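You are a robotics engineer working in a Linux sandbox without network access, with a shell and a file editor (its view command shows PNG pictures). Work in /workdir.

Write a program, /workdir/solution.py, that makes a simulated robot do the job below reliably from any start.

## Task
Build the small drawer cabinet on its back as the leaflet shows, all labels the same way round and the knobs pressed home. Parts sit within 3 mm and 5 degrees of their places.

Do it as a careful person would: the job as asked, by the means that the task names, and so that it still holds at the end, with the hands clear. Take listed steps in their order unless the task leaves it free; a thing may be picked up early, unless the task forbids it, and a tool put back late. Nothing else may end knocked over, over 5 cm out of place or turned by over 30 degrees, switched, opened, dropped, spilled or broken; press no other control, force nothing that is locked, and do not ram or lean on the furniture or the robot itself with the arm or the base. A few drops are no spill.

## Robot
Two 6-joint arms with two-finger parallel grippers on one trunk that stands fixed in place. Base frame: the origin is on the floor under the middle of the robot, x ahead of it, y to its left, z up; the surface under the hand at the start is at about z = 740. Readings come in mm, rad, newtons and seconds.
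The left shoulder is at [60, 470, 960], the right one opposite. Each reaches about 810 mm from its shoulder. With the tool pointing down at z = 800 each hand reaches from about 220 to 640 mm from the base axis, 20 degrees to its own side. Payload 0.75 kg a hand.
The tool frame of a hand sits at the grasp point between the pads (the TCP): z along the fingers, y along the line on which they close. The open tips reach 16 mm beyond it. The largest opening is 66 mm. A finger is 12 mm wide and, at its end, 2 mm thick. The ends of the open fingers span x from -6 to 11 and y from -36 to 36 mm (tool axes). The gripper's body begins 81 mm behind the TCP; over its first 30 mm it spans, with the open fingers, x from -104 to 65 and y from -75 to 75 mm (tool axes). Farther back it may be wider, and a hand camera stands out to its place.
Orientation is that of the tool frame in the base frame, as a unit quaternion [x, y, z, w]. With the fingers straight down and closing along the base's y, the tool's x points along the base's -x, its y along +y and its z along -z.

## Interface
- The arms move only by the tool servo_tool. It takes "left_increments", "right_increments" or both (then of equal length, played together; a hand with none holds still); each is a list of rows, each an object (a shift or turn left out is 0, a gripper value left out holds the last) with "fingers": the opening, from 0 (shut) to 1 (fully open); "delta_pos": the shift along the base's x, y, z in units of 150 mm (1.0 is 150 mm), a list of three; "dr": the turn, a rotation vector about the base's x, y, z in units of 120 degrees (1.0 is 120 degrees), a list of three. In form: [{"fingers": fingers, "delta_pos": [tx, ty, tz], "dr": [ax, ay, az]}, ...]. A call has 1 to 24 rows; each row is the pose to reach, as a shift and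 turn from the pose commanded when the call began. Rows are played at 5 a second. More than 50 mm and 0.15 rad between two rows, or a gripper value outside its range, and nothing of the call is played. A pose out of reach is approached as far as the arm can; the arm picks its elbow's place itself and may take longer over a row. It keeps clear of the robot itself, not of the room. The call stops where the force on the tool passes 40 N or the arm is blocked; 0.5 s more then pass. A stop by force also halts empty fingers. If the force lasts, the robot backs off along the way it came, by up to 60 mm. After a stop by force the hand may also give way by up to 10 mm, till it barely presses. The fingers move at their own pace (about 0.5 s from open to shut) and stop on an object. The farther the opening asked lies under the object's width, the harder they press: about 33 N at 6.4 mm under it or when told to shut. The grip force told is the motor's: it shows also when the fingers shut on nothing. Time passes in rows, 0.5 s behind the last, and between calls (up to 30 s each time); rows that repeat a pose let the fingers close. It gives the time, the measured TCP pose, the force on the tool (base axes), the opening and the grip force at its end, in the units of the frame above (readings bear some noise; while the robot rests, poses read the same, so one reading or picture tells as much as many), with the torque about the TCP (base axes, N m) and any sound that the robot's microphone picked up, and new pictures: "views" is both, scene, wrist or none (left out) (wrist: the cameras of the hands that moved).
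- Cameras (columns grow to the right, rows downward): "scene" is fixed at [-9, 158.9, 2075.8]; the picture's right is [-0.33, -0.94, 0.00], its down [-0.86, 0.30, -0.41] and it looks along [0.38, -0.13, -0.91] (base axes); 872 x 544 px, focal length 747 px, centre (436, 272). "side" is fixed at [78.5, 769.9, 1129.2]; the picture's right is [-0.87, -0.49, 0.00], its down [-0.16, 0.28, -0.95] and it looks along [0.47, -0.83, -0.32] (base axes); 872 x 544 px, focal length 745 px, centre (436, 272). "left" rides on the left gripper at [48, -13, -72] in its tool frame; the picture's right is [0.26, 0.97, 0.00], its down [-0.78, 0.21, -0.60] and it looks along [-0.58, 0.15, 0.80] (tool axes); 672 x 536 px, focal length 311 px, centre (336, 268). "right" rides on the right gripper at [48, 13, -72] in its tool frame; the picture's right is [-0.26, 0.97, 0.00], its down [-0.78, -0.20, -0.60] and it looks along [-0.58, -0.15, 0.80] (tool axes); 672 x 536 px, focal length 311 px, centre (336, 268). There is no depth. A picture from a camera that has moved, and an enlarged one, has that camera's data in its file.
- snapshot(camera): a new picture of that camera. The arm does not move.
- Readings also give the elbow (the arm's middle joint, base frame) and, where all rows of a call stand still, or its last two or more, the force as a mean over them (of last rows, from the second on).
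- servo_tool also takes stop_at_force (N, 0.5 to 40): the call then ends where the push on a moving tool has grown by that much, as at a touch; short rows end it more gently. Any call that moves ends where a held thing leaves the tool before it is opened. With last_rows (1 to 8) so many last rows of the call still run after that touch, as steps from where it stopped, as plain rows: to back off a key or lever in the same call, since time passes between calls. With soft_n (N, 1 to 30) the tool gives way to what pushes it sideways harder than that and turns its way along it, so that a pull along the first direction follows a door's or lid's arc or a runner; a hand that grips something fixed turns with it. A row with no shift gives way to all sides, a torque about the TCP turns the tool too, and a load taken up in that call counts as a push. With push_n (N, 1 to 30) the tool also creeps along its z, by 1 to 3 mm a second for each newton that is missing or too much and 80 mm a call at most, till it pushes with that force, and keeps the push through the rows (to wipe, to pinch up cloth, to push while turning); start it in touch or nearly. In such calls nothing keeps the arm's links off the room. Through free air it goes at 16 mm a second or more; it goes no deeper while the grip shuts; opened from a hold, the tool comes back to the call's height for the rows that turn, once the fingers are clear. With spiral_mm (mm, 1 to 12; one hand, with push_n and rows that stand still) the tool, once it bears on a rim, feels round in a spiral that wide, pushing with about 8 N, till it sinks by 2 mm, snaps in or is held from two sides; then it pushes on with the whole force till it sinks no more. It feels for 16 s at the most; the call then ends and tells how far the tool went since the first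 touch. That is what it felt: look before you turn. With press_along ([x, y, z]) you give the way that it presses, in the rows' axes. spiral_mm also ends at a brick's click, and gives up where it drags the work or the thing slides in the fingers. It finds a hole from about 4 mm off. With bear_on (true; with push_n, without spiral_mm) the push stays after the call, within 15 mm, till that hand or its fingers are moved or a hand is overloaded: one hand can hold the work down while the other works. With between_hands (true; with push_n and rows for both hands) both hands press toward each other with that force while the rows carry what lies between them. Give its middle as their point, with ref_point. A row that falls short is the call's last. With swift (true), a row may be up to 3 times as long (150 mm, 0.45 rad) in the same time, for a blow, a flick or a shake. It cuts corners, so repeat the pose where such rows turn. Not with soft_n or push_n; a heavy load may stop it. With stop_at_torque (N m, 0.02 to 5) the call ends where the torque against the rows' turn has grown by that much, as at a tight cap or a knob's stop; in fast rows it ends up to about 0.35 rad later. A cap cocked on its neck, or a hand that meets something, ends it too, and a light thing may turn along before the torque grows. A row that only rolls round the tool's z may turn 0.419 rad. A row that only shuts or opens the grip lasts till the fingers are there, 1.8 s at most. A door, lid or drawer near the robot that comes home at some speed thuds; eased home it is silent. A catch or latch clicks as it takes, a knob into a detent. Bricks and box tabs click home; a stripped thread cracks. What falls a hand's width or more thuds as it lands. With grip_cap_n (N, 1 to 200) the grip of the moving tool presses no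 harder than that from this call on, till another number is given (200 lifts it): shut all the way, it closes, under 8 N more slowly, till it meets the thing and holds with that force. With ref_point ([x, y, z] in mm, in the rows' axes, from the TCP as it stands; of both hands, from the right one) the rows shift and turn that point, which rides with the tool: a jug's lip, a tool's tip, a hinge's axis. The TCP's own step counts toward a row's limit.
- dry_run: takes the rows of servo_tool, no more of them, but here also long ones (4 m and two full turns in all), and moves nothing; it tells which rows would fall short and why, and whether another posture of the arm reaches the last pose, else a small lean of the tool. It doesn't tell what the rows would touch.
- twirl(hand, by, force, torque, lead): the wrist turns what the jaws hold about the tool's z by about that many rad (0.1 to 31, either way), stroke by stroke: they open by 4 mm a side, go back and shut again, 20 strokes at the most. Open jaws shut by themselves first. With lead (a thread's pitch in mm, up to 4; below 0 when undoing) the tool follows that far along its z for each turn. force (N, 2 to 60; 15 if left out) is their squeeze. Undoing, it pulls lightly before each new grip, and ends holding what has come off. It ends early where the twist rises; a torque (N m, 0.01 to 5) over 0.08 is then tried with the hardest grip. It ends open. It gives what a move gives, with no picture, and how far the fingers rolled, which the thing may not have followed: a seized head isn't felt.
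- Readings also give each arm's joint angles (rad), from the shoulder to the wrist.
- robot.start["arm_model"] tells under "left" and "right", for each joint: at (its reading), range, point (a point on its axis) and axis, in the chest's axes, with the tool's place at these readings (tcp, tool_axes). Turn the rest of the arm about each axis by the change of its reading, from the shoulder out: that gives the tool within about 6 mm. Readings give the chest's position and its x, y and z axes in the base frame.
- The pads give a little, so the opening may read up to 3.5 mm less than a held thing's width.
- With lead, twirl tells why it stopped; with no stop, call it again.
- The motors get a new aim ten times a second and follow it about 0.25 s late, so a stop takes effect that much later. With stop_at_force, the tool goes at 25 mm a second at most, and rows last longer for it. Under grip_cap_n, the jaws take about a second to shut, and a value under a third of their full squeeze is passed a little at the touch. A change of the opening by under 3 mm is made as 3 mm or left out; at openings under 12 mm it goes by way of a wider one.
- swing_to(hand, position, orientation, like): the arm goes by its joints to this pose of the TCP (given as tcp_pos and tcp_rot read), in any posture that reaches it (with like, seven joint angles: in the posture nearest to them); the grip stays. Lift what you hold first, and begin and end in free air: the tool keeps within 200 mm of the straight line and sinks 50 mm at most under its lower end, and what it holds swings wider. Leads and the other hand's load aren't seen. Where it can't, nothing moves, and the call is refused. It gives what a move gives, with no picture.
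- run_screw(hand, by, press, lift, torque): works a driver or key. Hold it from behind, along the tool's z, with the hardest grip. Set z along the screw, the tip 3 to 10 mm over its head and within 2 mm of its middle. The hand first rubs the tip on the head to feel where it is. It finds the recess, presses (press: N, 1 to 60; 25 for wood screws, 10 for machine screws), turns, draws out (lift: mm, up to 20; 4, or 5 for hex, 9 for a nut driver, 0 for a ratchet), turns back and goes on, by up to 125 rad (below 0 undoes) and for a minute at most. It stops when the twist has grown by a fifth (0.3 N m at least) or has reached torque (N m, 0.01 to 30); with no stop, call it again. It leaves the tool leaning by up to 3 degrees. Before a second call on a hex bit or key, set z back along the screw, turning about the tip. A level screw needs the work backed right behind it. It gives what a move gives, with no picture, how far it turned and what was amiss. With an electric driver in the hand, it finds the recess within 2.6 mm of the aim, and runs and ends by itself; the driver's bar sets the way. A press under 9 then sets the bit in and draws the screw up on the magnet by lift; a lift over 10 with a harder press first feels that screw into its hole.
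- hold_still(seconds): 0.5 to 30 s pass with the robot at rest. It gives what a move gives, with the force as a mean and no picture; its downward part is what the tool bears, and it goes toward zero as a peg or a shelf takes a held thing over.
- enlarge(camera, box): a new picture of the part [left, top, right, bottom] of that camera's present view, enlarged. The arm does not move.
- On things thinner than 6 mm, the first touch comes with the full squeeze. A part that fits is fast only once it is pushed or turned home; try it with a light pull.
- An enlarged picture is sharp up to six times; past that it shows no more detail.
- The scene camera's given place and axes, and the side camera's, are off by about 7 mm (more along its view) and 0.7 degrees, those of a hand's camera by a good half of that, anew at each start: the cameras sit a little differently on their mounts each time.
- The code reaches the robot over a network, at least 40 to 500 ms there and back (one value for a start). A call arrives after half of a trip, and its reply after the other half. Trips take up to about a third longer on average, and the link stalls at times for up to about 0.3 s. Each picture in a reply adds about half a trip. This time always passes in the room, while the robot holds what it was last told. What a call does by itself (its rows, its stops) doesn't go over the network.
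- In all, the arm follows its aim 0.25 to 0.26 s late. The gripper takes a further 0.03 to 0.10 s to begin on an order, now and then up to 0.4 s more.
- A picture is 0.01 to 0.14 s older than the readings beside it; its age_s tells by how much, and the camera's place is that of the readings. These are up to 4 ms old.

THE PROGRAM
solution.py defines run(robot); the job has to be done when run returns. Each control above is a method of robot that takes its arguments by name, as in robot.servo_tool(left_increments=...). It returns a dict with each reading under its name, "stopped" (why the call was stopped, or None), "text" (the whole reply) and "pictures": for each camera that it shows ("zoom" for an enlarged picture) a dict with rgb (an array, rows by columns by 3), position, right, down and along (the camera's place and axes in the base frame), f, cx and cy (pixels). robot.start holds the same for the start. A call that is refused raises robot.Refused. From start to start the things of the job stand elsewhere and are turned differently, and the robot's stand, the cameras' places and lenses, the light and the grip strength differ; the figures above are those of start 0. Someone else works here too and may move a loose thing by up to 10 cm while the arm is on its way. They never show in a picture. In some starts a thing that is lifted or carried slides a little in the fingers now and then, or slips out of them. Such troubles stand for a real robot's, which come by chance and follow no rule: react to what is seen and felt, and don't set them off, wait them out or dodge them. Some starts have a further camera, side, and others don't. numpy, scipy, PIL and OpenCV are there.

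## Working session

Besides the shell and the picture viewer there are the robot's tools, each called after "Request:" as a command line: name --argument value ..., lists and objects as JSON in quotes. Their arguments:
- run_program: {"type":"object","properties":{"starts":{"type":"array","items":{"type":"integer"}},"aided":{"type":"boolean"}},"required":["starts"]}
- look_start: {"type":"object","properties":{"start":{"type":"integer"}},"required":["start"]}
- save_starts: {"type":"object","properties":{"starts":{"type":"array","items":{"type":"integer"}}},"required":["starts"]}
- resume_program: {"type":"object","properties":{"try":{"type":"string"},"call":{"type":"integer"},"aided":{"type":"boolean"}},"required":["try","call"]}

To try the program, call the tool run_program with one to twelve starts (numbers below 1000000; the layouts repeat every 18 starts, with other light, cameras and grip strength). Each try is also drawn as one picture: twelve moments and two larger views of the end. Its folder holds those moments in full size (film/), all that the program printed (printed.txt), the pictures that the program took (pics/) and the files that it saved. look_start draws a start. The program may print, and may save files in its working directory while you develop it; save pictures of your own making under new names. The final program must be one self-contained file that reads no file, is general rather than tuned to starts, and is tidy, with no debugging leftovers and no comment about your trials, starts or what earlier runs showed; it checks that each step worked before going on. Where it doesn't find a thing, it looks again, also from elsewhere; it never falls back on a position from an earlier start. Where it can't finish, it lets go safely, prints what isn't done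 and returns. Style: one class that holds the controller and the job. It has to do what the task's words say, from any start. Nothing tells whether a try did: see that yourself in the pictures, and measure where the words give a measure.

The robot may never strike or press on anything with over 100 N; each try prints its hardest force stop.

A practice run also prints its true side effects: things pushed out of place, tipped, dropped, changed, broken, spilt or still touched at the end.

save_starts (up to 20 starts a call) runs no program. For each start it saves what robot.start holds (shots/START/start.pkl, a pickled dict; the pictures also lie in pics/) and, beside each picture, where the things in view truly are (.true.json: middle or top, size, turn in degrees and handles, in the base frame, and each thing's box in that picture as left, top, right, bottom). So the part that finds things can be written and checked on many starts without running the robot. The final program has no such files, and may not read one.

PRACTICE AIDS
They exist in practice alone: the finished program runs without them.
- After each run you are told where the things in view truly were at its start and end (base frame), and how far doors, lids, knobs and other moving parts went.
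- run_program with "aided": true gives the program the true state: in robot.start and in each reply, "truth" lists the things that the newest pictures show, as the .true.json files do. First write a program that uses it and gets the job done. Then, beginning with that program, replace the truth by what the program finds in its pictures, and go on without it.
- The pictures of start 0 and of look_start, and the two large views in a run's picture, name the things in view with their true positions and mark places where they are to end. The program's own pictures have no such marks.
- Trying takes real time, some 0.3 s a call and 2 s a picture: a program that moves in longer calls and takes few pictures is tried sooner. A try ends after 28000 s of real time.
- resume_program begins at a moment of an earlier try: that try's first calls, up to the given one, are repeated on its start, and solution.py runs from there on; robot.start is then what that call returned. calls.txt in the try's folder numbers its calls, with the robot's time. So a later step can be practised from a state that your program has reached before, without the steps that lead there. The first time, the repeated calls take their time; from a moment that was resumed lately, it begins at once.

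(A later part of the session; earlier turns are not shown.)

```bash
cd /workdir && cat p/d_see.py
```

```text
    # ------------------------------------------------------------------------ pictures

    @staticmethod
    def camera_pose(picture):
        axes = np.column_stack([picture["right"], picture["down"], picture["along"]])
        return pose(spin(unspin(axes)), picture["position"])

    @staticmethod
    def lens(picture):
        return np.array([[picture["f"], 0, picture["cx"] - 0.5], [0, picture["f"], picture["cy"] - 0.5], [0, 0, 1]])

    @staticmethod
    def project(lens, camera, points):
        rays = apply(inv(camera), points) @ lens.T
        return rays[..., :2] / np.maximum(rays[..., 2:], 1.0)

    def shoot(self, arm, points=None):
        """A view from the arm's camera, enlarged around these points if any are given."""
        share = 1.0
        if points is not None:
            pixels = np.clip(self.project(arm.lens, arm.tool.local @ arm.mount, points), 0, arm.frame)
            share = max(((np.ptp(pixels, axis=0) + 30) / arm.frame).max(), 0.25)
        if share < 0.85:
            size = arm.frame * share
            corner = np.clip((pixels.min(0) + pixels.max(0) - size) / 2, 0, arm.frame - size)
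            box = np.r_[corner, corner + size].astype(int).tolist()
            picture = self.robot.enlarge(camera=arm.name, box=box)["pictures"]["zoom"]
        else:
            picture = self.robot.snapshot(camera=arm.name)["pictures"][arm.name]
        told = self.inverse(arm, self.camera_pose(picture) @ inv(arm.told_mount))
        arm.q = told + arm.offsets
        arm.tool.local = self.tool_at(arm, arm.q)
        lens = self.lens(picture)
        zoom = lens[0, 0] / arm.lens[0, 0]
        rgb = np.asarray(picture["rgb"], np.uint8)
        arms = [np.delete(self.arm_boxes(arm, arm.q), -4, 0), self.arm_boxes(self.other(arm), self.other(arm).q)]
        return self.node(arm.tool.local @ arm.mount, arm=arm, rgb=rgb, lens=lens, zoom=zoom, told=told,
                         hands={a.name: a.tool.local for a in self.arms},
                         smooth=cv2.GaussianBlur(rgb.astype(np.float32), (0, 0), 0.7),
                         screens=grown(np.concatenate(arms), 1.0))

    def look(self, arm, points, azimuths=range(0, 360, 30), elevations=(55, 70, 85), distances=(220, 280),
             cost=None, share=0.8):
        """Takes the hand's camera to where it sees most of these points, and returns its view."""
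        centre = (points.min(0) + points.max(0)) / 2
        azimuth, elevation, distance, roll = grid(azimuths, elevations, distances, range(0, 360, 20))
        cameras = (flat(*centre, azimuth) @ turn(Y, 90 - elevation) @ shift(z=distance)
                   @ turn(X, 180) @ turn(Z, roll) @ turn(X, -19))
        qs = self.angles(arm, cameras @ inv(arm.mount))
        pixels = self.project(arm.lens, cameras, points)
        framed = ((pixels > 12) & (pixels < arm.frame - 12)).all(-1)
        costs = (abs(qs - arm.q) * (1, 1, 1, 0.5, 0.5, 0.25)).sum(1) if cost is None else cost(qs, cameras)
        costs = costs + 3 * (1 - framed.mean(1)) - 0.5 * self.ease(arm, qs)
        options = np.nonzero((self.ease(arm, qs) > 0.05) & (framed.mean(1) >= share))[0]
        options = options[np.argsort(costs[options])][:1500]
        solid = [self.world(t) @ t.shape.solid for t in self.things]
        solid.append(self.arm_boxes(self.other(arm), self.other(arm).q))
        ranked = []
        for some in np.array_split(options, len(options) // 50 + 1):
            if len(ranked) >= 25 or not len(some):
                break
            for k in some[self.clearance(arm, qs[some]) > 20]:
                screens = np.concatenate(solid + [np.delete(self.arm_boxes(arm, qs[k]), -4, 0)])
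                seen = (framed[k] & ~hidden(at(cameras[k]), points, screens)).mean()
                if seen >= share:
                    ranked.append((costs[k] - 3 * seen, k))
        for _, k in sorted(ranked)[:3]:
            path = self.route(arm, qs[k])
            if path is not None:
                self.travel(arm, qs[k], path)
                return self.shoot(arm)
        return None

    # ------------------------------------------------------------------------ fitting edges

    def edge_samples(self, view, thing, screens, width):
        """Searches the picture across each visible bit of the thing's edges."""
        camera, shape, T = self.world(view), thing.shape, self.world(thing, view)
        points = apply(T, shape.points)
        pixels = self.project(view.lens, camera, points)
        keep = np.nonzero(((pixels > 3) & (pixels < np.array(view.rgb.shape[1::-1]) - 4)).all(1))[0]
        keep = keep[~hidden(at(camera), points[keep], screens)]
        if not len(keep):
            return None
        points, pixels = points[keep], pixels[keep]
        along, bright = (self.project(view.lens, camera, points + 0.1 * d[keep] @ T[:3, :3].T) - pixels
                         for d in (shape.along, shape.bright))
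        along /= norm(along)[:, None] + 1e-12
        across = along[:, ::-1] * (1, -1)
        sign = np.sign((bright * across).sum(1))[:, None]
        steps = np.arange(-width - 1, width + 2)
        profile = 0
        for aside in (-1.5, 0, 1.5):
            line = (pixels[:, None] + steps[:, None] * across[:, None] + aside * along[:, None]).astype(np.float32)
            profile = profile + cv2.remap(view.smooth, line, None, cv2.INTER_LINEAR, borderMode=cv2.BORDER_REPLICATE)
        slope = (profile[:, 2:] - profile[:, :-2]) / 6
        slope = np.where(sign != 0, np.maximum(slope.mean(2) * sign, 0), np.sqrt((slope ** 2).mean(2)))
        before, after = np.roll(slope, 1, 1), np.roll(slope, -1, 1)
        peak = (slope >= before) & (slope > after) & (slope > 2.5)
        peak[:, [0, -1]] = False
        place = steps[1:-1] + peak * 0.5 * (before - after) / np.minimum(before - 2 * slope + after, -1e-6)
        index = np.arange(2 * width + 1)
        lower = np.maximum.accumulate(np.where(peak, index, -999), 1)
        upper = np.minimum.accumulate(np.where(peak, index, 999)[:, ::-1], 1)[:, ::-1]
        nearest = np.clip(np.where(index - lower <= upper - index, lower, upper), 0, 2 * width)
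        local = apply(inv(camera), points)
        pull = np.c_[across, -(across * local[:, :2]).sum(1) / local[:, 2]] * view.lens[0, 0] / local[:, 2:]
        return Record(view=view, thing=thing, index=keep, points=points, pull=pull @ camera[:3, :3].T,
                      place=np.take_along_axis(place, nearest, 1),
                      weight=np.take_along_axis(peak * slope / (slope + 10), nearest, 1))

    def fit(self, views, things, free, rounds=NEAR, hiding=None):
        """Moves the free nodes, given with their freedoms, until the things' edges match the views.

        Leaves in each thing the share of its visible edges that match, and returns the information matrix.
        """
        priors = [node.local for node, _ in free]
        sigma = np.concatenate([s for _, s in free])
        stiffness = np.diag(sigma ** -2.0)
        everything = {id(t): t for t in [*(self.things if hiding is None else hiding), *things]}.values()
        for thing in things:
            thing.match, thing.shown = 0.0, 0
        for width, guesses, spread, tolerances in rounds:
            found = []
            for view in views:
                screens = np.concatenate([self.world(t, view) @ t.shape.solid for t in everything] + [view.screens])
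                found += [s for s in (self.edge_samples(view, t, screens, width) for t in things) if s]
            if not found:
                return stiffness
            J = np.vstack([np.hstack([
                (self.rides_on(s.thing, node) - self.rides_on(s.view, node))
                * np.hstack([s.pull @ T[:3, :3], np.cross(s.points - at(T), s.pull) @ T[:3, :3]])
                for node, T in ((n, self.world(n, s.view)) for n, _ in free)]) for s in found])
            place, weight = np.vstack([s.place for s in found]), np.vstack([s.weight for s in found])
            prior = np.concatenate([untwist(inv(node.local) @ p) for (node, _), p in zip(free, priors)])
            x = self.random.normal(size=(guesses, len(sigma))) * sigma * spread * (np.arange(guesses) > 0)[:, None]
            for tolerance in tolerances + (None,):
                moved = x @ J.T
                cell = np.arange(len(J)), np.clip(np.rint(moved).astype(int) + width, 0, 2 * width)
                miss, strength = place[cell] - moved, weight[cell]
                if tolerance:
                    w = strength * np.maximum(0, 1 - (miss / tolerance) ** 2) ** 2 / (tolerance ** 2 / 4 + 0.25)
                    information = np.array([(J.T * row) @ J for row in w]) + stiffness
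                    x = x + np.linalg.solve(information, ((w * miss) @ J + (prior - x) @ stiffness)[..., None])[..., 0]
            agreement = strength * np.maximum(0, 1 - (miss / tolerances[-1]) ** 2)
            best = (agreement.sum(1) - 0.5 * (((x - prior) / sigma) ** 2).sum(1)).argmax()
            for (node, _), six in zip(free, x[best].reshape(-1, 6)):
                node.local = node.local @ twist(six)
        owners = np.concatenate([[id(s.thing)] * len(s.points) for s in found])
        for thing in things:
            hits = agreement[best][owners == id(thing)] > 0.1
            thing.match, thing.shown = hits.sum() / max(len(hits), 1), len(hits)
        return information[best]

    # ------------------------------------------------------------------------ searching

    def veiled(self, view, image, screens):
        """The image with what these boxes cover marked as unknown."""
        height, width = image.shape[:2]
        v, u = grid(np.arange(0, height, 4) + 1.5, np.arange(0, width, 4) + 1.5)
        camera = self.world(view)
        far = apply(camera, 900 * np.c_[u, v, np.ones(len(u))] @ np.linalg.inv(view.lens).T)
        mask = hidden(at(camera), far, screens).reshape(-(-height // 4), -1).repeat(4, 0).repeat(4, 1)
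        mask = cv2.dilate(mask[:height, :width].astype(np.uint8), np.ones((5, 5), np.uint8))
        return np.where(mask, np.nan, image).astype(np.float32)

    def brightness(self, view, blur):
        red = cv2.GaussianBlur(view.smooth[..., 0], (0, 0), blur * view.zoom)
        return self.veiled(view, 2.5 * np.log(red + 10), view.screens)

    @staticmethod
    def hues(view):
        red, green, blue = np.log(np.moveaxis(view.smooth, -1, 0) + 5)
        return np.dstack([red - green, blue - green, green])

    def tinted(self, views, name, things=(), blur=1.0):
        """For each view, where it shows this colour (0 to 1). What the robot or these things cover is unknown."""
        images = []
        for view in views:
            hues = self.hues(view) - view.arm.table_hue
            inside = [(np.minimum(hues - bounds[::2], bounds[1::2] - hues) / (0.06, 0.06, 0.15)).min(-1)
                      for bounds in np.array(TINTS[name], np.float32)]
            image = cv2.GaussianBlur(np.clip(np.max(inside, 0) + 0.5, 0, 1), (0, 0), blur)
            covers = [self.world(t, view) @ t.shape.hull for t in things]
            images.append(self.veiled(view, image, np.concatenate([view.screens] + covers)))
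        return images

    def share(self, views, images, points):
        """For each point, the images' mean value, drawn toward zero where few views show it."""
        values = np.array([self.lookup(v, image, pose(place=points), np.zeros(3)[None])[:, 0] for v, image in zip(views, images)])
        return np.nansum(values, 0) / (np.isfinite(values).sum(0) + 0.5)

    def lookup(self, view, image, poses, points):
        """The image's values where the points of each pose appear."""
        cameras = (view.lens @ (inv(self.world(view)) @ poses)[:, :3]).astype(np.float32)
        rays = (cameras.reshape(-1, 4) @ np.c_[points, np.ones(len(points))].T.astype(np.float32))
        rays = rays.reshape(len(poses), 3, -1)
        depth = np.maximum(rays[:, 2], 1)
        return cv2.remap(image, rays[:, 0] / depth, rays[:, 1] / depth, cv2.INTER_NEAREST, borderValue=np.nan)

    def contrast(self, views, images, poses, pairs):
        """For each pose, how much brighter the first point of each pair is than the second (-1 to 1)."""
        total = np.zeros(len(poses))
        for view, image in zip(views, images):
            for k in range(0, len(poses), 8000):
                values = self.lookup(view, image, poses[k:k + 8000], pairs.reshape(-1, 3))
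                total[k:k + 8000] += np.nansum(np.clip(values[:, ::2] - values[:, 1::2], -1, 1), 1)
        return total / len(pairs) / len(views)

    def climb(self, score, T, sigma, rounds=7, count=200):
        """Improves a pose by random steps that shrink."""
        for k in range(rounds):
            steps = self.random.normal(size=(count, 6)) * sigma * 0.7 ** k
            steps[0] = 0
            values = score(T @ twist(steps))
            T = T @ twist(steps[values.argmax()])
        return T, values.max()

    def peaks(self, score, poses, sigma, wanted, **options):
        """The best few distinct poses, improved, with their scores, best first."""
        values, found = score(poses), []
        for _ in range(wanted):
            best = poses[values.argmax()]
            values[(norm(at(poses) - at(best)) < 25) & (norm((poses - best)[:, :3, 0]) < 0.4)] = -np.inf
            found.append(self.climb(score, best, sigma, **options))
        return sorted(found, key=lambda f: -f[1])
```

```bash
cd /workdir && cat p/e_find.py
```

```text
    # ------------------------------------------------------------------------ calibration

    def search_board(self, view):
        """Poses at which the board may lie in this view, best first."""
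        pairs = [((x, s * 92, 12), (x, s * 107, 12)) for x in range(-80, 81, 16) for s in (-1, 1)]
        for y, s in zip(*grid(range(-80, 81, 20), (-1, 1))):
            pairs += [((s * 106, y, 12), (s * 119, y, 12)), ((s * 84, y, 12), (s * GROOVE_X, y, 12))]
        pairs, images = np.array(pairs, float), [self.brightness(view, 2.5)]
        x, y, angle = grid(range(250, 680, 8), range(-280, 220, 8), range(0, 180, 6))
        found = self.peaks(lambda poses: self.contrast([view], images, poses, pairs),
                           flat(x, y, TABLE, angle), freedom(6, 0.04, 8), 4)
        return [T for T, _ in found]

    @staticmethod
    def weights(information):
        spread = 0.25 * np.linalg.inv(information) + np.diag(freedom(0.3, 0.0012) ** 2)
        return np.linalg.inv(np.linalg.cholesky(spread))

    def sight_fingertips(self, arm, views):
        """Measures the camera's pose against the open fingers, the only things that stay dark in all views."""
        view = self.node(arm.mount, lens=arm.lens, rgb=views[0].rgb, screens=np.zeros((0, 4, 4)),
                         smooth=np.percentile([v.smooth for v in views], 80, axis=0).astype(np.float32))
        tips = self.node(np.eye(4), shape=FINGERTIPS)
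        information = self.fit([view], [tips], [(view, freedom(4, 0.008, 8))], WIDE)
        if tips.match > 0.6:
            arm.tips_sighting = Record(seen=view.local, weights=self.weights(information))
            if self.solve_calibration() is None:
                arm.tips_sighting = None

    def sight_board(self, arm, view, guesses, rounds):
        """Measures the camera's pose against the board, as one more fact for the calibration."""
        best, kept = None, self.board.local
        for T in guesses:
            self.board.local = T
            camera = view.local
            information = self.fit([view], [self.board], [(view, freedom(8, 0.03))], rounds)
            if self.board.match > 0.6 and self.board.shown > 150 and (best is None or self.board.match > best[0]):
                best = self.board.match, T, inv(T) @ view.local, information
            view.local = camera
        self.board.local = kept
        if best is None:
            return False
        _, T, seen, information = best
        if not self.sightings:
            self.board.local = flat(*at(T)[:2], TABLE, heading(T[:3, 0]))
        elif T[:3, 0] @ kept[:3, 0] < 0:
            seen = turn(Z, 180) @ seen
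        self.sightings.append(Record(arm=arm, told=view.told, seen=seen, weights=self.weights(information)))
        if self.solve_calibration() is None:
            self.sightings.pop()
            return False
        return True

    def solve_calibration(self):
        """Finds each arm's joint offsets, camera mount and base, and the board, from all sightings."""
        sigma = np.tile(np.r_[OFFSET_SPREAD, freedom(2.5, 0.005, 5), freedom(2, 0.004, 3, 0.006)], 2)
        board = self.board.local

        def unpack(x, arm):
            offsets, mount, base = (x[3:] * sigma).reshape(2, 3, 6)[int(arm is self.right)]
            about = pose(place=arm.shoulder)
            return offsets, arm.told_mount @ twist(mount), about @ twist(base) @ inv(about)

        def misfit(x):
            out = [x[3:]]
            for arm in self.arms:
                own = [s for s in self.sightings if s.arm is arm]
                if own:
                    offsets, mount, base = unpack(x, arm)
                    cameras = base @ self.forward(arm, np.array([s.told for s in own]) + offsets) @ mount
                    seen = board @ flat(x[0], x[1], 0, x[2]) @ np.array([s.seen for s in own])
                    out += [s.weights @ e for s, e in zip(own, untwist(inv(seen) @ cameras))]
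                    if arm.tips_sighting:
                        out.append(arm.tips_sighting.weights @ untwist(inv(arm.tips_sighting.seen) @ mount))
            return np.concatenate(out)

        x = least_squares(misfit, np.zeros(39), max_nfev=30).x
        if abs(misfit(x)).max() > 6:
            return None
        self.board.local = board @ flat(x[0], x[1], 0, x[2])
        for arm in self.arms:
            told, aim = arm.q - arm.offsets, arm.aim - arm.offsets
            arm.offsets, arm.mount, arm.base = unpack(x, arm)
            arm.q, arm.aim = told + arm.offsets, aim + arm.offsets
            arm.tool.local = self.tool_at(arm, arm.q)
        return misfit(x)

    def calibrate(self):
        """The arms are degrees off their readings: each looks at the board from many postures."""
        self.board = self.add_thing("board", BOARD, flat(450, -40, TABLE, 0))
        for arm in self.arms:
            self.park(self.other(arm))
            tried, seen = [], 0
            while seen < 8 and len(tried) < 16:
                points = apply(self.board.local @ shift(z=1), BOARD.points[::8])
                if tried:
                    def cost(qs, cameras):
                        return -3 * norm((qs[:, None] - np.array(tried)) * (2, 1.5, 1, 1, 1, 0.5)).min(1)
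                    view = self.look(arm, points, elevations=(45, 60, 75, 88), distances=(220, 270, 330),
                                     cost=cost, share=0.6)
                else:
                    view = self.look(arm, points, elevations=(65, 75), distances=(330,), share=0.6)
                tried.append(arm.q)
                if view and (seen and self.sight_board(arm, view, [self.board.local], WIDE)
                             or self.sight_board(arm, view, self.search_board(view), WIDE)):
                    seen += 1
                    self.album.append(view)
            if seen < 4:
                raise Setback(f"the {arm.name} camera does not find the board")
            self.sight_fingertips(arm, [view for view in self.album if view.arm is arm])
        for view in self.album:
            q = view.told + view.arm.offsets
            view.local = self.tool_at(view.arm, q) @ view.arm.mount
            view.screens[:len(view.screens) // 2] = grown(np.delete(self.arm_boxes(view.arm, q, FULL_OPENING), -4, 0), 1.0)
        for arm in self.arms:
            self.learn_table_colour(arm, [view for view in self.album if view.arm is arm])

    # ------------------------------------------------------------------------ finding things

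    def look_round(self, arm, spots):
        """Views of these patches of the table, each from a direction not used for it yet."""
        views = []
        self.park(self.other(arm))
        for x, y in spots:
            centre = np.array([x, y, TABLE + 50])
            used = [at(v.local) - centre for v in views[-2:]] or [Z]
            used = np.array(used) / norm(used)[:, None]

            def cost(qs, cameras):
                ways = (at(cameras) - centre) / norm(at(cameras) - centre)[:, None]
                return 0.5 * abs(qs - arm.q).sum(1) + 8 * np.maximum((ways @ used.T).max(1), 0.85) - 2 * ways[:, 2]
            view = self.look(arm, centre + CUBE[::2] * (90, 90, 0), elevations=(50, 62, 75, 88),
                             distances=(260, 310), cost=cost, share=0.7)
            views += [view] if view else []
        return views

    def find_rack(self, views):
        """Finds the rack by the bright top edges of its panels, and tells the panels apart by their marks."""
        pairs = [((x, y, 98), (x, y + s * 11, 98)) for x, y, s in zip(*grid(range(-80, 81, 20), RACK_SLOTS, (-1, 1)))]
        pairs += [((s * 83, y, 98), (s * 103, y, 98)) for y in RACK_SLOTS for s in (-1, 1)] * 2
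        pairs, images = np.array(pairs, float), [self.brightness(view, 2.0) for view in views]
        x, y, angle = grid(range(330, 620, 12), range(80, 420, 5), range(-40, 41, 4))
        found = self.peaks(lambda poses: self.contrast(views, images, poses, pairs),
                           flat(x, y, TABLE, angle), freedom(4, 0.03, 4, 0.001), 3)
        images, wanted = [self.brightness(view, 0.3) for view in views], [SIDE] * 2 + [PLAIN] * 3 + [SLOTTED, UPRIGHT]
        for T, _ in found:
            rack = self.node(T)
            slots = [self.node(shift(y=y, z=RACK_FLOOR), rack, shape=PLAIN) for y in RACK_SLOTS]
            self.fit(views, slots, [(rack, freedom(8, 0.02, 3, 0.005))] + [(v, freedom(1, 0.003)) for v in views[1:]])
            table = []
            for slot in slots:
                options = {}
                for shape, angle in (PLAIN, 0), (SLOTTED, 0), (UPRIGHT, 0), (SIDE, 0), (SIDE, 180):
                    panel = self.node(self.world(slot) @ turn(Z, angle), shape=shape)
                    self.fit(views, [panel], [(panel, np.array([3, 0.7, 0.7, 0.01, 0.002, 0.005]))],
                             hiding=self.things + [s for s in slots if s is not slot])
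                    panel.score = 2 * panel.match + self.contrast(views, images, panel.local[None], shape.marks)[0]
                    options.setdefault(shape.kind, []).append(panel)
                table.append([max(options[shape.kind], key=lambda p: p.score) for shape in wanted])
            rows, columns = linear_sum_assignment([[-panel.score for panel in row] for row in table])
            panels = [table[r][c] for r, c in zip(rows, columns)]
            if min(panel.match for panel in panels) > 0.6:
                self.rack = self.add_thing("rack", RACK, rack.local)
                for panel in panels:
                    self.add_thing(panel.shape.kind, panel.shape, panel.local)
                return True
        return False

    def learn_table_colour(self, arm, views):
        """Round the board, the table is the least red of what the camera sees."""
        around = apply(self.board.local, BOARD.points[:200] * (1.12, 1.12, 0))
        hues = np.concatenate([self.lookup(view, self.hues(view), np.eye(4)[None], around)[0]
                               [~hidden(at(view.local), around, view.screens)] for view in views])
        hues = hues[np.isfinite(hues).all(1) & hues.any(1)]
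        arm.table_hue = np.median(hues[hues[:, 0] < np.percentile(hues[:, 0], 15) + 0.1], 0)

    @staticmethod
    def rim_pairs(half_x, half_y, inset, outset):
        """Pairs of points just inside and outside the edges of a level rectangle."""
        pairs = []
        for (along, a), (across, b) in ((X, half_x), (Y, half_y)), ((Y, half_y), (X, half_x)):
            for k, s in zip(*grid(np.linspace(-a, a, 4 * int(a ** 0.35) + 3)[1::2], (-1, 1))):
                pairs.append((k * along + s * max(b - inset, 0) * across, k * along + s * (b + outset) * across))
        return np.array(pairs)

    def try_drawer(self, shape, T, views, paint, table, others):
        """Fits a drawer to the views from this pose on, and scores how well its edges and colours agree."""
        trial = self.node(T, shape=shape, score=0.0)
        self.fit(views, [trial], [(trial, freedom(4, 0.04))], hiding=others)
        hits = shown = 0
        for view, painted, bare in zip(views, paint, table):
            own = self.node(trial.local, shape=shape)
            self.fit([view], [own], [(own, freedom(1.5, 0.005))], FINE, others)
            hits, shown = hits + own.match * own.shown, shown + own.shown
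            for points, image in (shape.painted, 2 * painted - 1), (shape.bare, -painted - bare):
                seen = ~hidden(at(view.local), apply(own.local, points), own.local @ shape.solid)
                trial.score += 2 * np.nansum(self.lookup(view, image, own.local[None], points)[0, seen])
        trial.match, trial.shown, trial.score = hits / max(shown, 1), shown, trial.score + hits - 0.55 * shown
        return trial

    def find_drawer(self, shape, colour, views, area):
        """Finds the face of the coloured front that is on top, then the way of lying that agrees best."""
        a, others = shape.size[0] / 2, self.things
        veiled = [t for t in others if t.shape.kind not in ("tray", "leaflet")]
        paint, table = (self.tinted(views, name, veiled) for name in (colour, "table"))
        xs, ys, found = np.arange(area[0], area[1], 5.0), np.arange(area[2], area[3], 5.0), []
        for half_x, half_y, height, faces in [
                (a, 23.5, 88, [shift(z=88)]),
                (a, 3, 47, [shift(0, s * 23.5, 85) @ turn(X, -90 * s) for s in (-1, 1)]),
                (3, 23.5, 2 * a, [shift(s * a, 0, 85) @ turn(Y, 90 * s) for s in (-1, 1)])]:
            faces = [face @ turn(Z, angle) for face in faces for angle in (0, 180)]
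            z, x, y = grid(TABLE + height + np.array([0, TRAY_TOP]), xs, ys)
            votes = cv2.blur(self.share(views, paint, np.c_[x, y, z]).reshape(-1, len(ys)), (5, 5))
            poses = shift(x, y, z)[np.argsort(-votes, None)[:800], None] @ turn(Z, np.arange(0, 180, 10))
            pairs = self.rim_pairs(half_x, half_y, 5, 9)
            peaks = self.peaks(lambda some: self.contrast(views, paint, some, pairs), poses.reshape(-1, 4, 4),
                               freedom(7, 0.06, 4), 3)
            found += [(score, T, faces) for T, score in peaks]
        top = max(score for score, _, _ in found)
        trials = [(self.try_drawer(shape, T @ inv(face), views, paint, table, others), face, faces)
                  for score, T, faces in sorted(found, key=lambda f: -f[0])[:4] for face in faces if score >= 0.6 * top]
        if not trials:
            return None
        best, face, faces = max(trials, key=lambda t: t[0].score)
        best, second, *_ = sorted((self.try_drawer(shape, best.local @ face @ inv(f), views, paint, table, others)
                                   for f in faces), key=lambda t: -t.score)
        best.lead = best.score - second.score
        return best

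    def find_tray(self, views):
        images = self.tinted(views, "tray", self.things, 2.0)
        pairs = self.rim_pairs(150, 125, 8, 10) + TRAY_TOP * Z
        x, y, angle = grid(range(360, 620, 10), range(-440, -200, 10), range(-15, 16, 5))
        (T, _), = self.peaks(lambda poses: self.contrast(views, images, poses, pairs), flat(x, y, TABLE, angle),
                             freedom(6, 0.03, 0.01, 1e-5), 1)
        tray = self.node(T, shape=TRAY)
        self.fit(views, [tray], [(tray, freedom(5, 0.02, 0.5, 0.001))])
        return tray

    def find_leaflet(self, views):
        images = self.tinted(views, "paper", self.things, 2.0)
        pairs = [((0, y, 8), (0, y, -10)) for y in range(-200, 201, 25)]
        pairs += [((0, s * 202, z), (0, s * 222, z)) for z in range(10, 200, 20) for s in (-1, 1)]
        pairs = apply(turn(Y, 30), np.reshape(pairs, (-1, 3)))
        x, y, angle = grid(range(520, 800, 8), range(-160, 200, 10), range(-24, 25, 4))
        (T, _), = self.peaks(lambda poses: self.contrast(views, images, poses, pairs.reshape(-1, 2, 3)),
                             flat(x, y, TABLE, angle), freedom(6, 0.03, 0.01, 1e-5), 1)
        leaflet = self.node(T @ turn(Y, 30), shape=LEAFLET)
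        self.fit(views, [leaflet], [(leaflet, freedom(4, 0.01))])
        return leaflet

    def find_table_edge(self, views):
        """The x of the table's front edge."""
        xs, ys = np.arange(130.0, 400, 4), np.arange(-300.0, 300, 20)
        images = self.tinted(views, "table", self.things)
        shares = self.share(views, images, np.transpose(grid(xs, ys, TABLE))).reshape(len(xs), -1).mean(1)
        return xs[np.convolve(shares, np.repeat([1, -1], 5), "valid").argmax() + 5] - 2

    def floor(self, places):
        """The height of what a thing would rest on at these places."""
        on_tray = (abs(apply(inv(self.tray.local), places)[:, :2]) < TRAY.size[:2] / 2).all(1)
        return TABLE + TRAY_TOP * on_tray

    def paleness(self, view, knob=None):
        """An image in which bare wood stands out from the table and the tray; known things but this knob are veiled."""
        hues = self.hues(view) - view.arm.table_hue
        covers = [self.world(t, view) @ t.shape.hull for t in self.things if t.shape is not TRAY and t is not knob]
        return self.veiled(view, hues[..., 2] + 2 * np.minimum(hues[..., 0], 0.3), np.concatenate([view.screens] + covers))

    def knob_likeness(self, view, image, centre):
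        """A function that tells for poses near this place how well a knob's outline agrees with the image, or None."""
        across, eye = np.transpose(grid(np.arange(-21, 22, 1.2), np.arange(-21, 22, 1.2))), at(view.local)
        across = across[norm(across) < 21]
        points = centre + across @ np.linalg.svd((centre - eye)[None])[2][1:]
        values = self.lookup(view, image, np.eye(4)[None], points)[0]
        shown = np.isfinite(values)
        if shown[norm(across) < 12].mean() < 0.9 or shown.mean() < 0.65:
            return None
        rays, values = points[shown] - eye, values[shown] - values[shown].mean()
        low, high, radius = KNOB_SLICES.T.astype(np.float32)[..., None, None]

        def likeness(poses):
            x, y, z = np.moveaxis(apply(inv(poses), eye), -1, 0).astype(np.float32)
            a, b, c = np.moveaxis(rays @ poses[:, :3, :3], -1, 0).astype(np.float32)
            level = a * a + b * b + 1e-3
            nearest = z - c * (x * a + y * b) / level
            beyond = np.maximum(np.maximum(low - nearest, nearest - high), 0)
            away = np.sqrt((x * b - y * a) ** 2 / level + beyond ** 2 * (level / (c * c + 1e-3)))
            mask = np.clip((radius - away)[4 * int(poses[0, 2, 2] > 0.99):].max(0) / 1.2 + 0.5, 0, 1)
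            return mask @ values / (norm(mask - mask.mean(1, keepdims=True)) * np.hypot(norm(values), 2.5) + 1e-6)
        return likeness

    def fit_knob(self, views, images, place, standing):
        """A knob's pose near this place, from the view that shows it best from above, and its likeness in up to three."""
        rest = shift(z=TRAY_TOP - 6) if standing else shift(z=self.floor(place[None])[0] - TABLE) @ KNOB_LYING
        centre = np.r_[place[:2], TABLE + apply(rest, 16 * Z)[0, 2]]
        ways, fits = np.array([at(view.local) - centre for view in views]), []
        x, y, angle = grid(range(-6, 7, 3), range(-6, 7, 3), [0] if standing else range(0, 360, 30))
        for k in np.argsort(norm(ways) ** 4 / ways[:, 2] ** 3):
            likeness = len(fits) < 3 and self.knob_likeness(views[k], images[k], centre)
            if likeness:
                guesses = fits[0][0] @ shift(x, y)[angle == 0] if fits else flat(place[0] + x, place[1] + y, TABLE, angle)
                fits.append(self.peaks(lambda poses: likeness(poses @ rest), guesses,
                                       freedom(2, 0 if standing else 0.2, 0, 0), 1 if standing or fits else 2, count=40)[0])
        if not fits:
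            return np.eye(4), 0.0
        return fits[0][0] @ rest, sum(score for _, score in fits) / (len(fits) + 0.1 * (len(views) > len(fits) == 1))

    def find_standing_knobs(self, views):
        images = [self.paleness(view) for view in views]
        found = [self.fit_knob(views, images, hole, True) for hole in apply(self.tray.local, TRAY_HOLES)]
        return [T for T, likeness in found if likeness > 0.5]

    def find_lying_knobs(self, views, area):
        """Poses at which knobs seem to lie, likeliest first."""
        images = [self.paleness(view) for view in views]
        places = np.transpose(grid(np.arange(area[0], area[1], 4.0), np.arange(area[2], area[3], 4.0), TABLE + 12))
        ways, votes, shown = apply(turn(Z, np.arange(0, 360, 45)), X)[:, 0], 0, 0
        for view, image in zip(views, images):
            values = np.vstack([self.lookup(view, image, pose(place=some), np.vstack([3 * ways[::2], 21 * ways]))
                                for some in np.array_split(places, len(places) // 30000 + 1)])
            rise = values[:, :4].min(1) - np.sort(np.nan_to_num(values[:, 4:], nan=0), 1)[:, -3]
            votes, shown = votes + np.clip(np.nan_to_num(rise), 0, 0.6), shown + np.isfinite(rise)
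        votes, found = votes / (shown + 0.7), []
        while len(found) < 8 and votes.max() > 0.15:
            place = places[votes.argmax()]
            found.append(self.fit_knob(views, images, place, False))
            votes[norm(places[:, :2] - place[:2]) < 28] = 0
        return [T for T, likeness in sorted(found, key=lambda f: -f[1]) if likeness > 0.55]
```

```bash
cd /workdir && cat p/f_hand.py
```

```text
    # ------------------------------------------------------------------------ taking hold

    def plan_grip(self, arm, thing, grips, ways, costs=0.0):
        """The best grip for taking the thing through one of these lists of poses, or None."""
        starts, hand, others = self.world(thing) @ grips.poses, self.hand_boxes(grips.opening), self.obstacles(skip=[thing])
        lifted = shift(z=0 if thing is self.board else 40) @ starts
        ease = self.ease(arm, self.angles(arm, np.array([starts, starts @ shift(z=-APPROACH), lifted]))).min(0)
        room = gap(starts[:, None] @ (PALM if thing is self.board else hand), self.world(thing) @ thing.shape.solid)
        for back in 0, 15, 30:
            room = np.minimum(room, gap((starts @ shift(z=-back))[:, None] @ hand, others))
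        usable = np.nonzero((ease > 0) & (room > 1.5))[0]
        if not len(usable) or not len(ways):
            return None
        ends = np.asarray(ways)[:, None] @ grips.poses[usable, None]
        ease = np.minimum(ease[usable], self.ease(arm, self.angles(arm, ends)).min(-1))
        merit = (np.where(ease > 0, 2 * np.minimum(ease, 0.6) + 0.3 * ease, -np.inf) - np.reshape(costs, (-1, 1))
                 + 0.1 * np.minimum(room[usable], 8) - grips.cost[usable])
        best = Record(merit=-np.inf)
        for batch in np.array_split(np.argsort(-merit, None), merit.size // 40 + 1)[:150]:
            w, g = np.unravel_index(batch, merit.shape)
            if merit[w[0], g[0]] <= best.merit:
                break
            room = gap(ends[w, g].reshape(-1, 1, 4, 4) @ hand, others, 8.0).reshape(len(w), -1).min(1)
            values = np.where(room > 1.5, merit[w, g] + 0.1 * (room - 8), -np.inf)
            k = values.argmax()
            if values[k] > best.merit:
                best = Record(**vars(grips), arm=arm, thing=thing, pose=grips.poses[usable[g[k]]], way=w[k], merit=values[k])
        return best if best.merit > -np.inf else None

    @staticmethod
    def best_of(plans):
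        return max((plan for plan in plans if plan), key=lambda plan: plan.merit, default=None)

    def refit(self, view, thing):
        """Corrects a loose thing's pose from a near view. Tells whether it is there."""
        before = thing.local
        if thing.shape is KNOB:
            thing.local, thing.match = self.fit_knob([view], [self.paleness(view, thing)], apply(before, 12 * Z)[0],
                                                     before[2, 2] > 0.99)
        else:
            for rounds, mm in (NEAR, 3), (WIDE, 6):
                thing.local = before
                self.fit([view], [thing], [(thing, freedom(mm, mm / 300, 2, 0.005))], rounds)
                if thing.match >= 0.75:
                    break
        if thing.match < 0.6:
            thing.local = before
        return thing.match >= 0.6

    def take(self, grip):
        arm, thing = grip.arm, grip.thing
        arm.fingers = FULL_OPENING
        self.travel(arm, self.angles(arm, self.world(thing) @ grip.pose @ shift(z=-APPROACH)))
        if not self.refit(self.shoot(arm), thing):
            raise Setback(f"the {thing.name} is not where it was")
        T = self.world(thing) @ grip.pose
        near = T @ shift(z=-grip.near)
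        self.glide(arm, near, fingers=grip.opening)
        self.settle(arm, near, tolerance=grip.tolerance)
        self.glide(arm, shift(z=-grip.sink) @ T, stride=4, free=False)
        if norm(at(arm.tool.local) - at(T)) > 4 + grip.sink:
            raise Setback(f"the fingers do not get round the {thing.name}")
        miss = twist(untwist(inv(arm.tool.local) @ T) * (1, 0, 1, 0, 1, 0))
        arm.grip = grip
        self.set_fingers(arm, 0)
        if not self.grips_it(arm):
            raise Setback(f"the fingers missed the {thing.name}")
        arm.held, thing.parent, thing.local = thing, arm.tool, miss @ inv(grip.pose)

    @staticmethod
    def grips_it(arm):
        return max(arm.grip.width - 4.5, 1.5) < arm.opening < arm.grip.width + 3

    def carry(self, arm, *poses, **options):
        """Moves the held thing along straight lines through these poses."""
        return self.glide(arm, *(T @ inv(arm.held.local) for T in poses), **options)

    def lift(self, arm, height, **options):
        """Goes straight up by this much, or as far as the arm reaches."""
        poses = shift(z=np.linspace(0, height, 9)) @ arm.tool.local
        reached = np.cumprod(self.ease(arm, self.angles(arm, poses)) > -0.1).sum()
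        self.glide(arm, poses[max(reached - 1, 0)], **options)

    def let_go(self, arm, parent=None):
        self.attach(arm.held, parent)
        arm.held = None
        self.set_fingers(arm, arm.grip.opening - 1)
        self.glide(arm, arm.tool.local @ shift(z=-40))

    def bring(self, arm, T):
        """Carries the held thing through free air to this pose, arriving from above."""
        goals = self.angles(arm, shift(z=np.array([15, 8, 0])) @ T @ inv(arm.held.local))
        self.travel(arm, next((q for q in goals if self.ease(arm, q) > 0), goals[-1]))
        self.carry(arm, T, stride=3)

    # ------------------------------------------------------------------------ measuring at the cabinet

    def cabinet(self):
        return [t for t in self.things if self.rides_on(t, self.board) and t.shape is not KNOB]

    def find_cabinet(self, view):
        """Corrects the board's pose from a view, as that hand's camera has it."""
        before = self.board.local
        for rounds, mm in (NEAR, 3), (WIDE, 10):
            self.board.local = before
            self.fit([view], self.cabinet(), [(self.board, freedom(mm, mm / 300, 1, 0.002))], rounds)
            if sum(t.shown * (t.match - 0.6) for t in self.cabinet()) >= 0:
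                return
        self.board.local = before
        raise Setback("the cabinet is not where it was")

    def views_of(self, arm, points, count, **options):
        """Views of these points from directions that differ, each placed against the cabinet, and their close-ups."""
        centre, views, close_ups = points.mean(0), [], []

        def cost(qs, cameras):
            ways = (at(cameras) - centre) / norm(at(cameras) - centre)[:, None]
            alike = [ways @ (at(v.local) - centre) / norm(at(v.local) - centre) for v in views]
            return 0.2 * abs(qs - arm.q).sum(1) + 6 * np.max(alike + [np.full(len(qs), 0.6)], 0)
        for _ in range(count):
            view = self.look(arm, points, azimuths=range(0, 360, 20), cost=cost, **options)
            if view:
                views.append(view)
                close_ups.append(self.shoot(arm, points))
                self.attach(close_ups[-1], view)
                self.fit([view], self.cabinet(), [(view, freedom(3, 0.008))])
        return views, close_ups

    def fit_held(self, views, thing):
        """Corrects the held thing's pose in the fingers, where it may have slid."""
        before, trials = thing.local, []
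        for rounds, free in (NEAR, freedom(2, 0.012)), (WIDE, np.array([6, 1, 6, 0.015, 0.08, 0.015])):
            thing.local = before
            self.fit(views, [thing], [(thing, free)], rounds)
            trials.append((thing.match, thing.local))
            if thing.match > 0.85:
                break
        thing.match, thing.local = max(trials, key=lambda trial: trial[0])

    def watch(self, arm, target):
        """Measures the held part against the cabinet; for a thin part the other hand's camera helps."""
        thing, view = arm.held, self.shoot(arm)
        self.find_cabinet(view)
        if thing.shape.kind == "drawer":
            return self.fit_held([view], thing)
        rim = np.array([(x, y, 0) for x in np.linspace(-1, 1, 7) for y in (-1, 1)]) * (thing.shape.size / 2 + 1.5)
        points = np.concatenate([apply(self.world(thing), np.concatenate([rim, rim + Z * 40])), apply(target, rim)])
        views, close_ups = self.views_of(self.other(arm), points, 2, elevations=(20, 30, 40, 50),
                                         distances=(200, 240, 290), share=0.4)
        self.fit_held(views or [view], thing)
        self.fit(views + close_ups, [thing] + self.cabinet(),
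                 [(thing, freedom(2, 0.008))] + [(v, freedom(1, 0.003)) for v in views], FINE)

    def misplacement(self, views, thing):
        """Measures a part in the cabinet, and tells how far its corners are from its place."""
        thing.local = thing.home
        self.fit(views, [thing], [(thing, freedom(3, 0.02))])
        if thing.match < 0.5:
            return np.inf
        return norm(apply(thing.local @ thing.shape.hull, CUBE[1::2]) - apply(thing.home @ thing.shape.hull, CUBE[1::2])).max()

    def inspect(self, arm, thing):
        """Tells whether a part that was let go sits in its place. In doubt it looks from two more sides."""
        arm.fingers = FULL_OPENING
        self.lift(arm, 40)
        view = self.shoot(arm)
        self.fit([view], [t for t in self.cabinet() if t is not thing], [(view, freedom(3, 0.008))])
        if self.misplacement([view], thing) > 2.5:
            thing.local = thing.home
            top = apply(self.world(thing) @ thing.shape.hull, CUBE[1::2] * (1, 1, 1.05))
            views, close_ups = self.views_of(arm, top, 2, elevations=(35, 45, 55), distances=(200, 250), share=0.7)
            if self.misplacement(views + close_ups, thing) > 3.5:
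                return False
        thing.local = thing.home if thing.shape.kind != "drawer" else thing.local
        return True

    # ------------------------------------------------------------------------ fitting parts in

    def lower_onto(self, arm, T):
        """Comes down the last bit through free air, exactly over this pose."""
        T = shift(z=-6) @ T
        self.carry(arm, T, stride=3)
        self.settle(arm, T @ inv(arm.held.local), height=3)

    def lead_in(self, arm, place, way, board):
        """Leads the held part in, corner first. Tells whether it went down all the way."""
        thing, poses = arm.held, board @ way.poses
        corner = np.r_[thing.shape.size[:2] / 2 * way.signs, place.waist]
        forces = place.steps[:, 5:] * (*way.signs, -1) @ (board @ way.home)[:3, :3].T
        aims = self.loaded(arm, poses @ inv(thing.local), apply(poses, corner)[:, 0], forces)
        self.lower_onto(arm, poses[0])
        for T, aim in zip(poses[1:], aims[1:]):
            self.glide(arm, aim, stride=4 if norm(at(T) - at(self.world(thing))) > 30 else 2, free=False)
            if (apply(self.world(thing), corner) - apply(T, corner))[0, 2] > 6:
                return False
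        return (at(self.world(thing)) - at(poses[-1]))[2] < 4.5

    def latch_in(self, arm, way, board):
        """Swings the held panel into its housings and lowers it. Tells whether it went down all the way."""
        poses = board @ way.poses
        self.lower_onto(arm, poses[0])
        for stage, stride in (poses[1:2], 3), (poses[2:5], 2), (poses[5:-1], 0.5), (poses[-1:], 4):
            self.carry(arm, *stage, stride=stride, free=False)
            if (at(self.world(arm.held)) - at(stage[-1]))[2] > 5:
                return False
        return True

    def insert(self, arm, place, way):
        """Puts the held part into its place, measuring anew for each try."""
        thing = arm.held
        for attempt in range(5):
            self.bring(arm, self.board.local @ way.poses[0])
            self.watch(arm, self.board.local @ way.home @ shift(z=9 if thing.shape is SIDE else 89))
            board = self.board.local @ shift(*self.random.normal(size=2) * 0.4 * max(attempt - 1, 0))
            self.carry(arm, board @ way.poses[0], stride=3)
            if self.latch_in(arm, way, board) if "panel" in thing.name else self.lead_in(arm, place, way, board):
                break
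            self.lift(arm, (at(board @ way.poses[0]) - at(self.world(thing)))[2], stride=4, free=False)
        else:
            raise Setback(f"the {thing.name} does not go in")
        self.let_go(arm, self.board)
        thing.home = way.home
        if not self.inspect(arm, thing):
            self.attach(thing, None)
            raise Setback(f"the {thing.name} does not sit in its place")
        thing.placed = True

    def push(self, arm, point, force, T):
        """With the tool at this pose, presses down on the point with this force."""
        self.glide(arm, self.loaded(arm, T, point, -force * Z), stride=2 if force < 3 else 3, free=False)

    def press_home(self, arm, point):
        """Presses ever harder until the knob snaps in, then eases off. Tells whether it did."""
        T, self.snapped = arm.tool.local, False
        for force in 10, 15, 19, 23, 27, 30:
            self.push(arm, point, force, T)
            if self.snapped:
                break
        self.glide(arm, T, stride=5, free=False)
        return self.snapped

    def tap(self, arm, T):
        """Sets the held knob's peg down lightly at this pose, and tells how far above it the knob stops."""
        above = shift(z=10) @ T
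        self.carry(arm, shift(z=at(above)[2] - at(self.world(arm.held))[2]) @ self.world(arm.held), above, stride=2)
        self.settle(arm, above @ inv(arm.held.local), at(arm.held.local)[None], 0.4, 2.5)
        self.push(arm, at(T), 1.5, T @ inv(arm.held.local))
        return at(self.world(arm.held))[2] - at(T)[2]

    def insert_knob(self, arm, place, way):
        """Feels the height of the drawer's front, taps about until the peg sinks into the hole, and presses."""
        knob, drawer = arm.held, next(t for t in self.things if t.name == place.drawer)
        self.bring(arm, self.board.local @ way.poses[0])
        view = self.shoot(arm)
        self.find_cabinet(view)
        close_up = self.shoot(arm, apply(self.world(drawer), CUBE * (30, 30, 10) + 92 * Z))
        self.fit([view, close_up], [drawer], [(drawer, freedom(1.5, 0.005, 0.5, 0.002))], FINE)
        hole = pose((self.board.local @ way.home)[:3, :3], apply(self.world(drawer), 82 * Z)[0])
        front = self.tap(arm, pose(place=10 * self.board.local[:3, 0]) @ hole)
        for k in range(24):
            aside = pose(place=0.62 * k ** 0.5 * apply(turn(Z, 137.5 * k), X)[0])
            if self.tap(arm, shift(z=front - 6) @ aside @ hole) < 4.4:
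                break
        else:
            raise Setback(f"the knob does not find the hole of the {drawer.name}")
        home = self.press_home(arm, at(hole))
        self.let_go(arm, drawer)
        knob.local, knob.placed = shift(z=82), True
        if not home:
            raise Setback(f"the knob of the {drawer.name} does not snap in")
```

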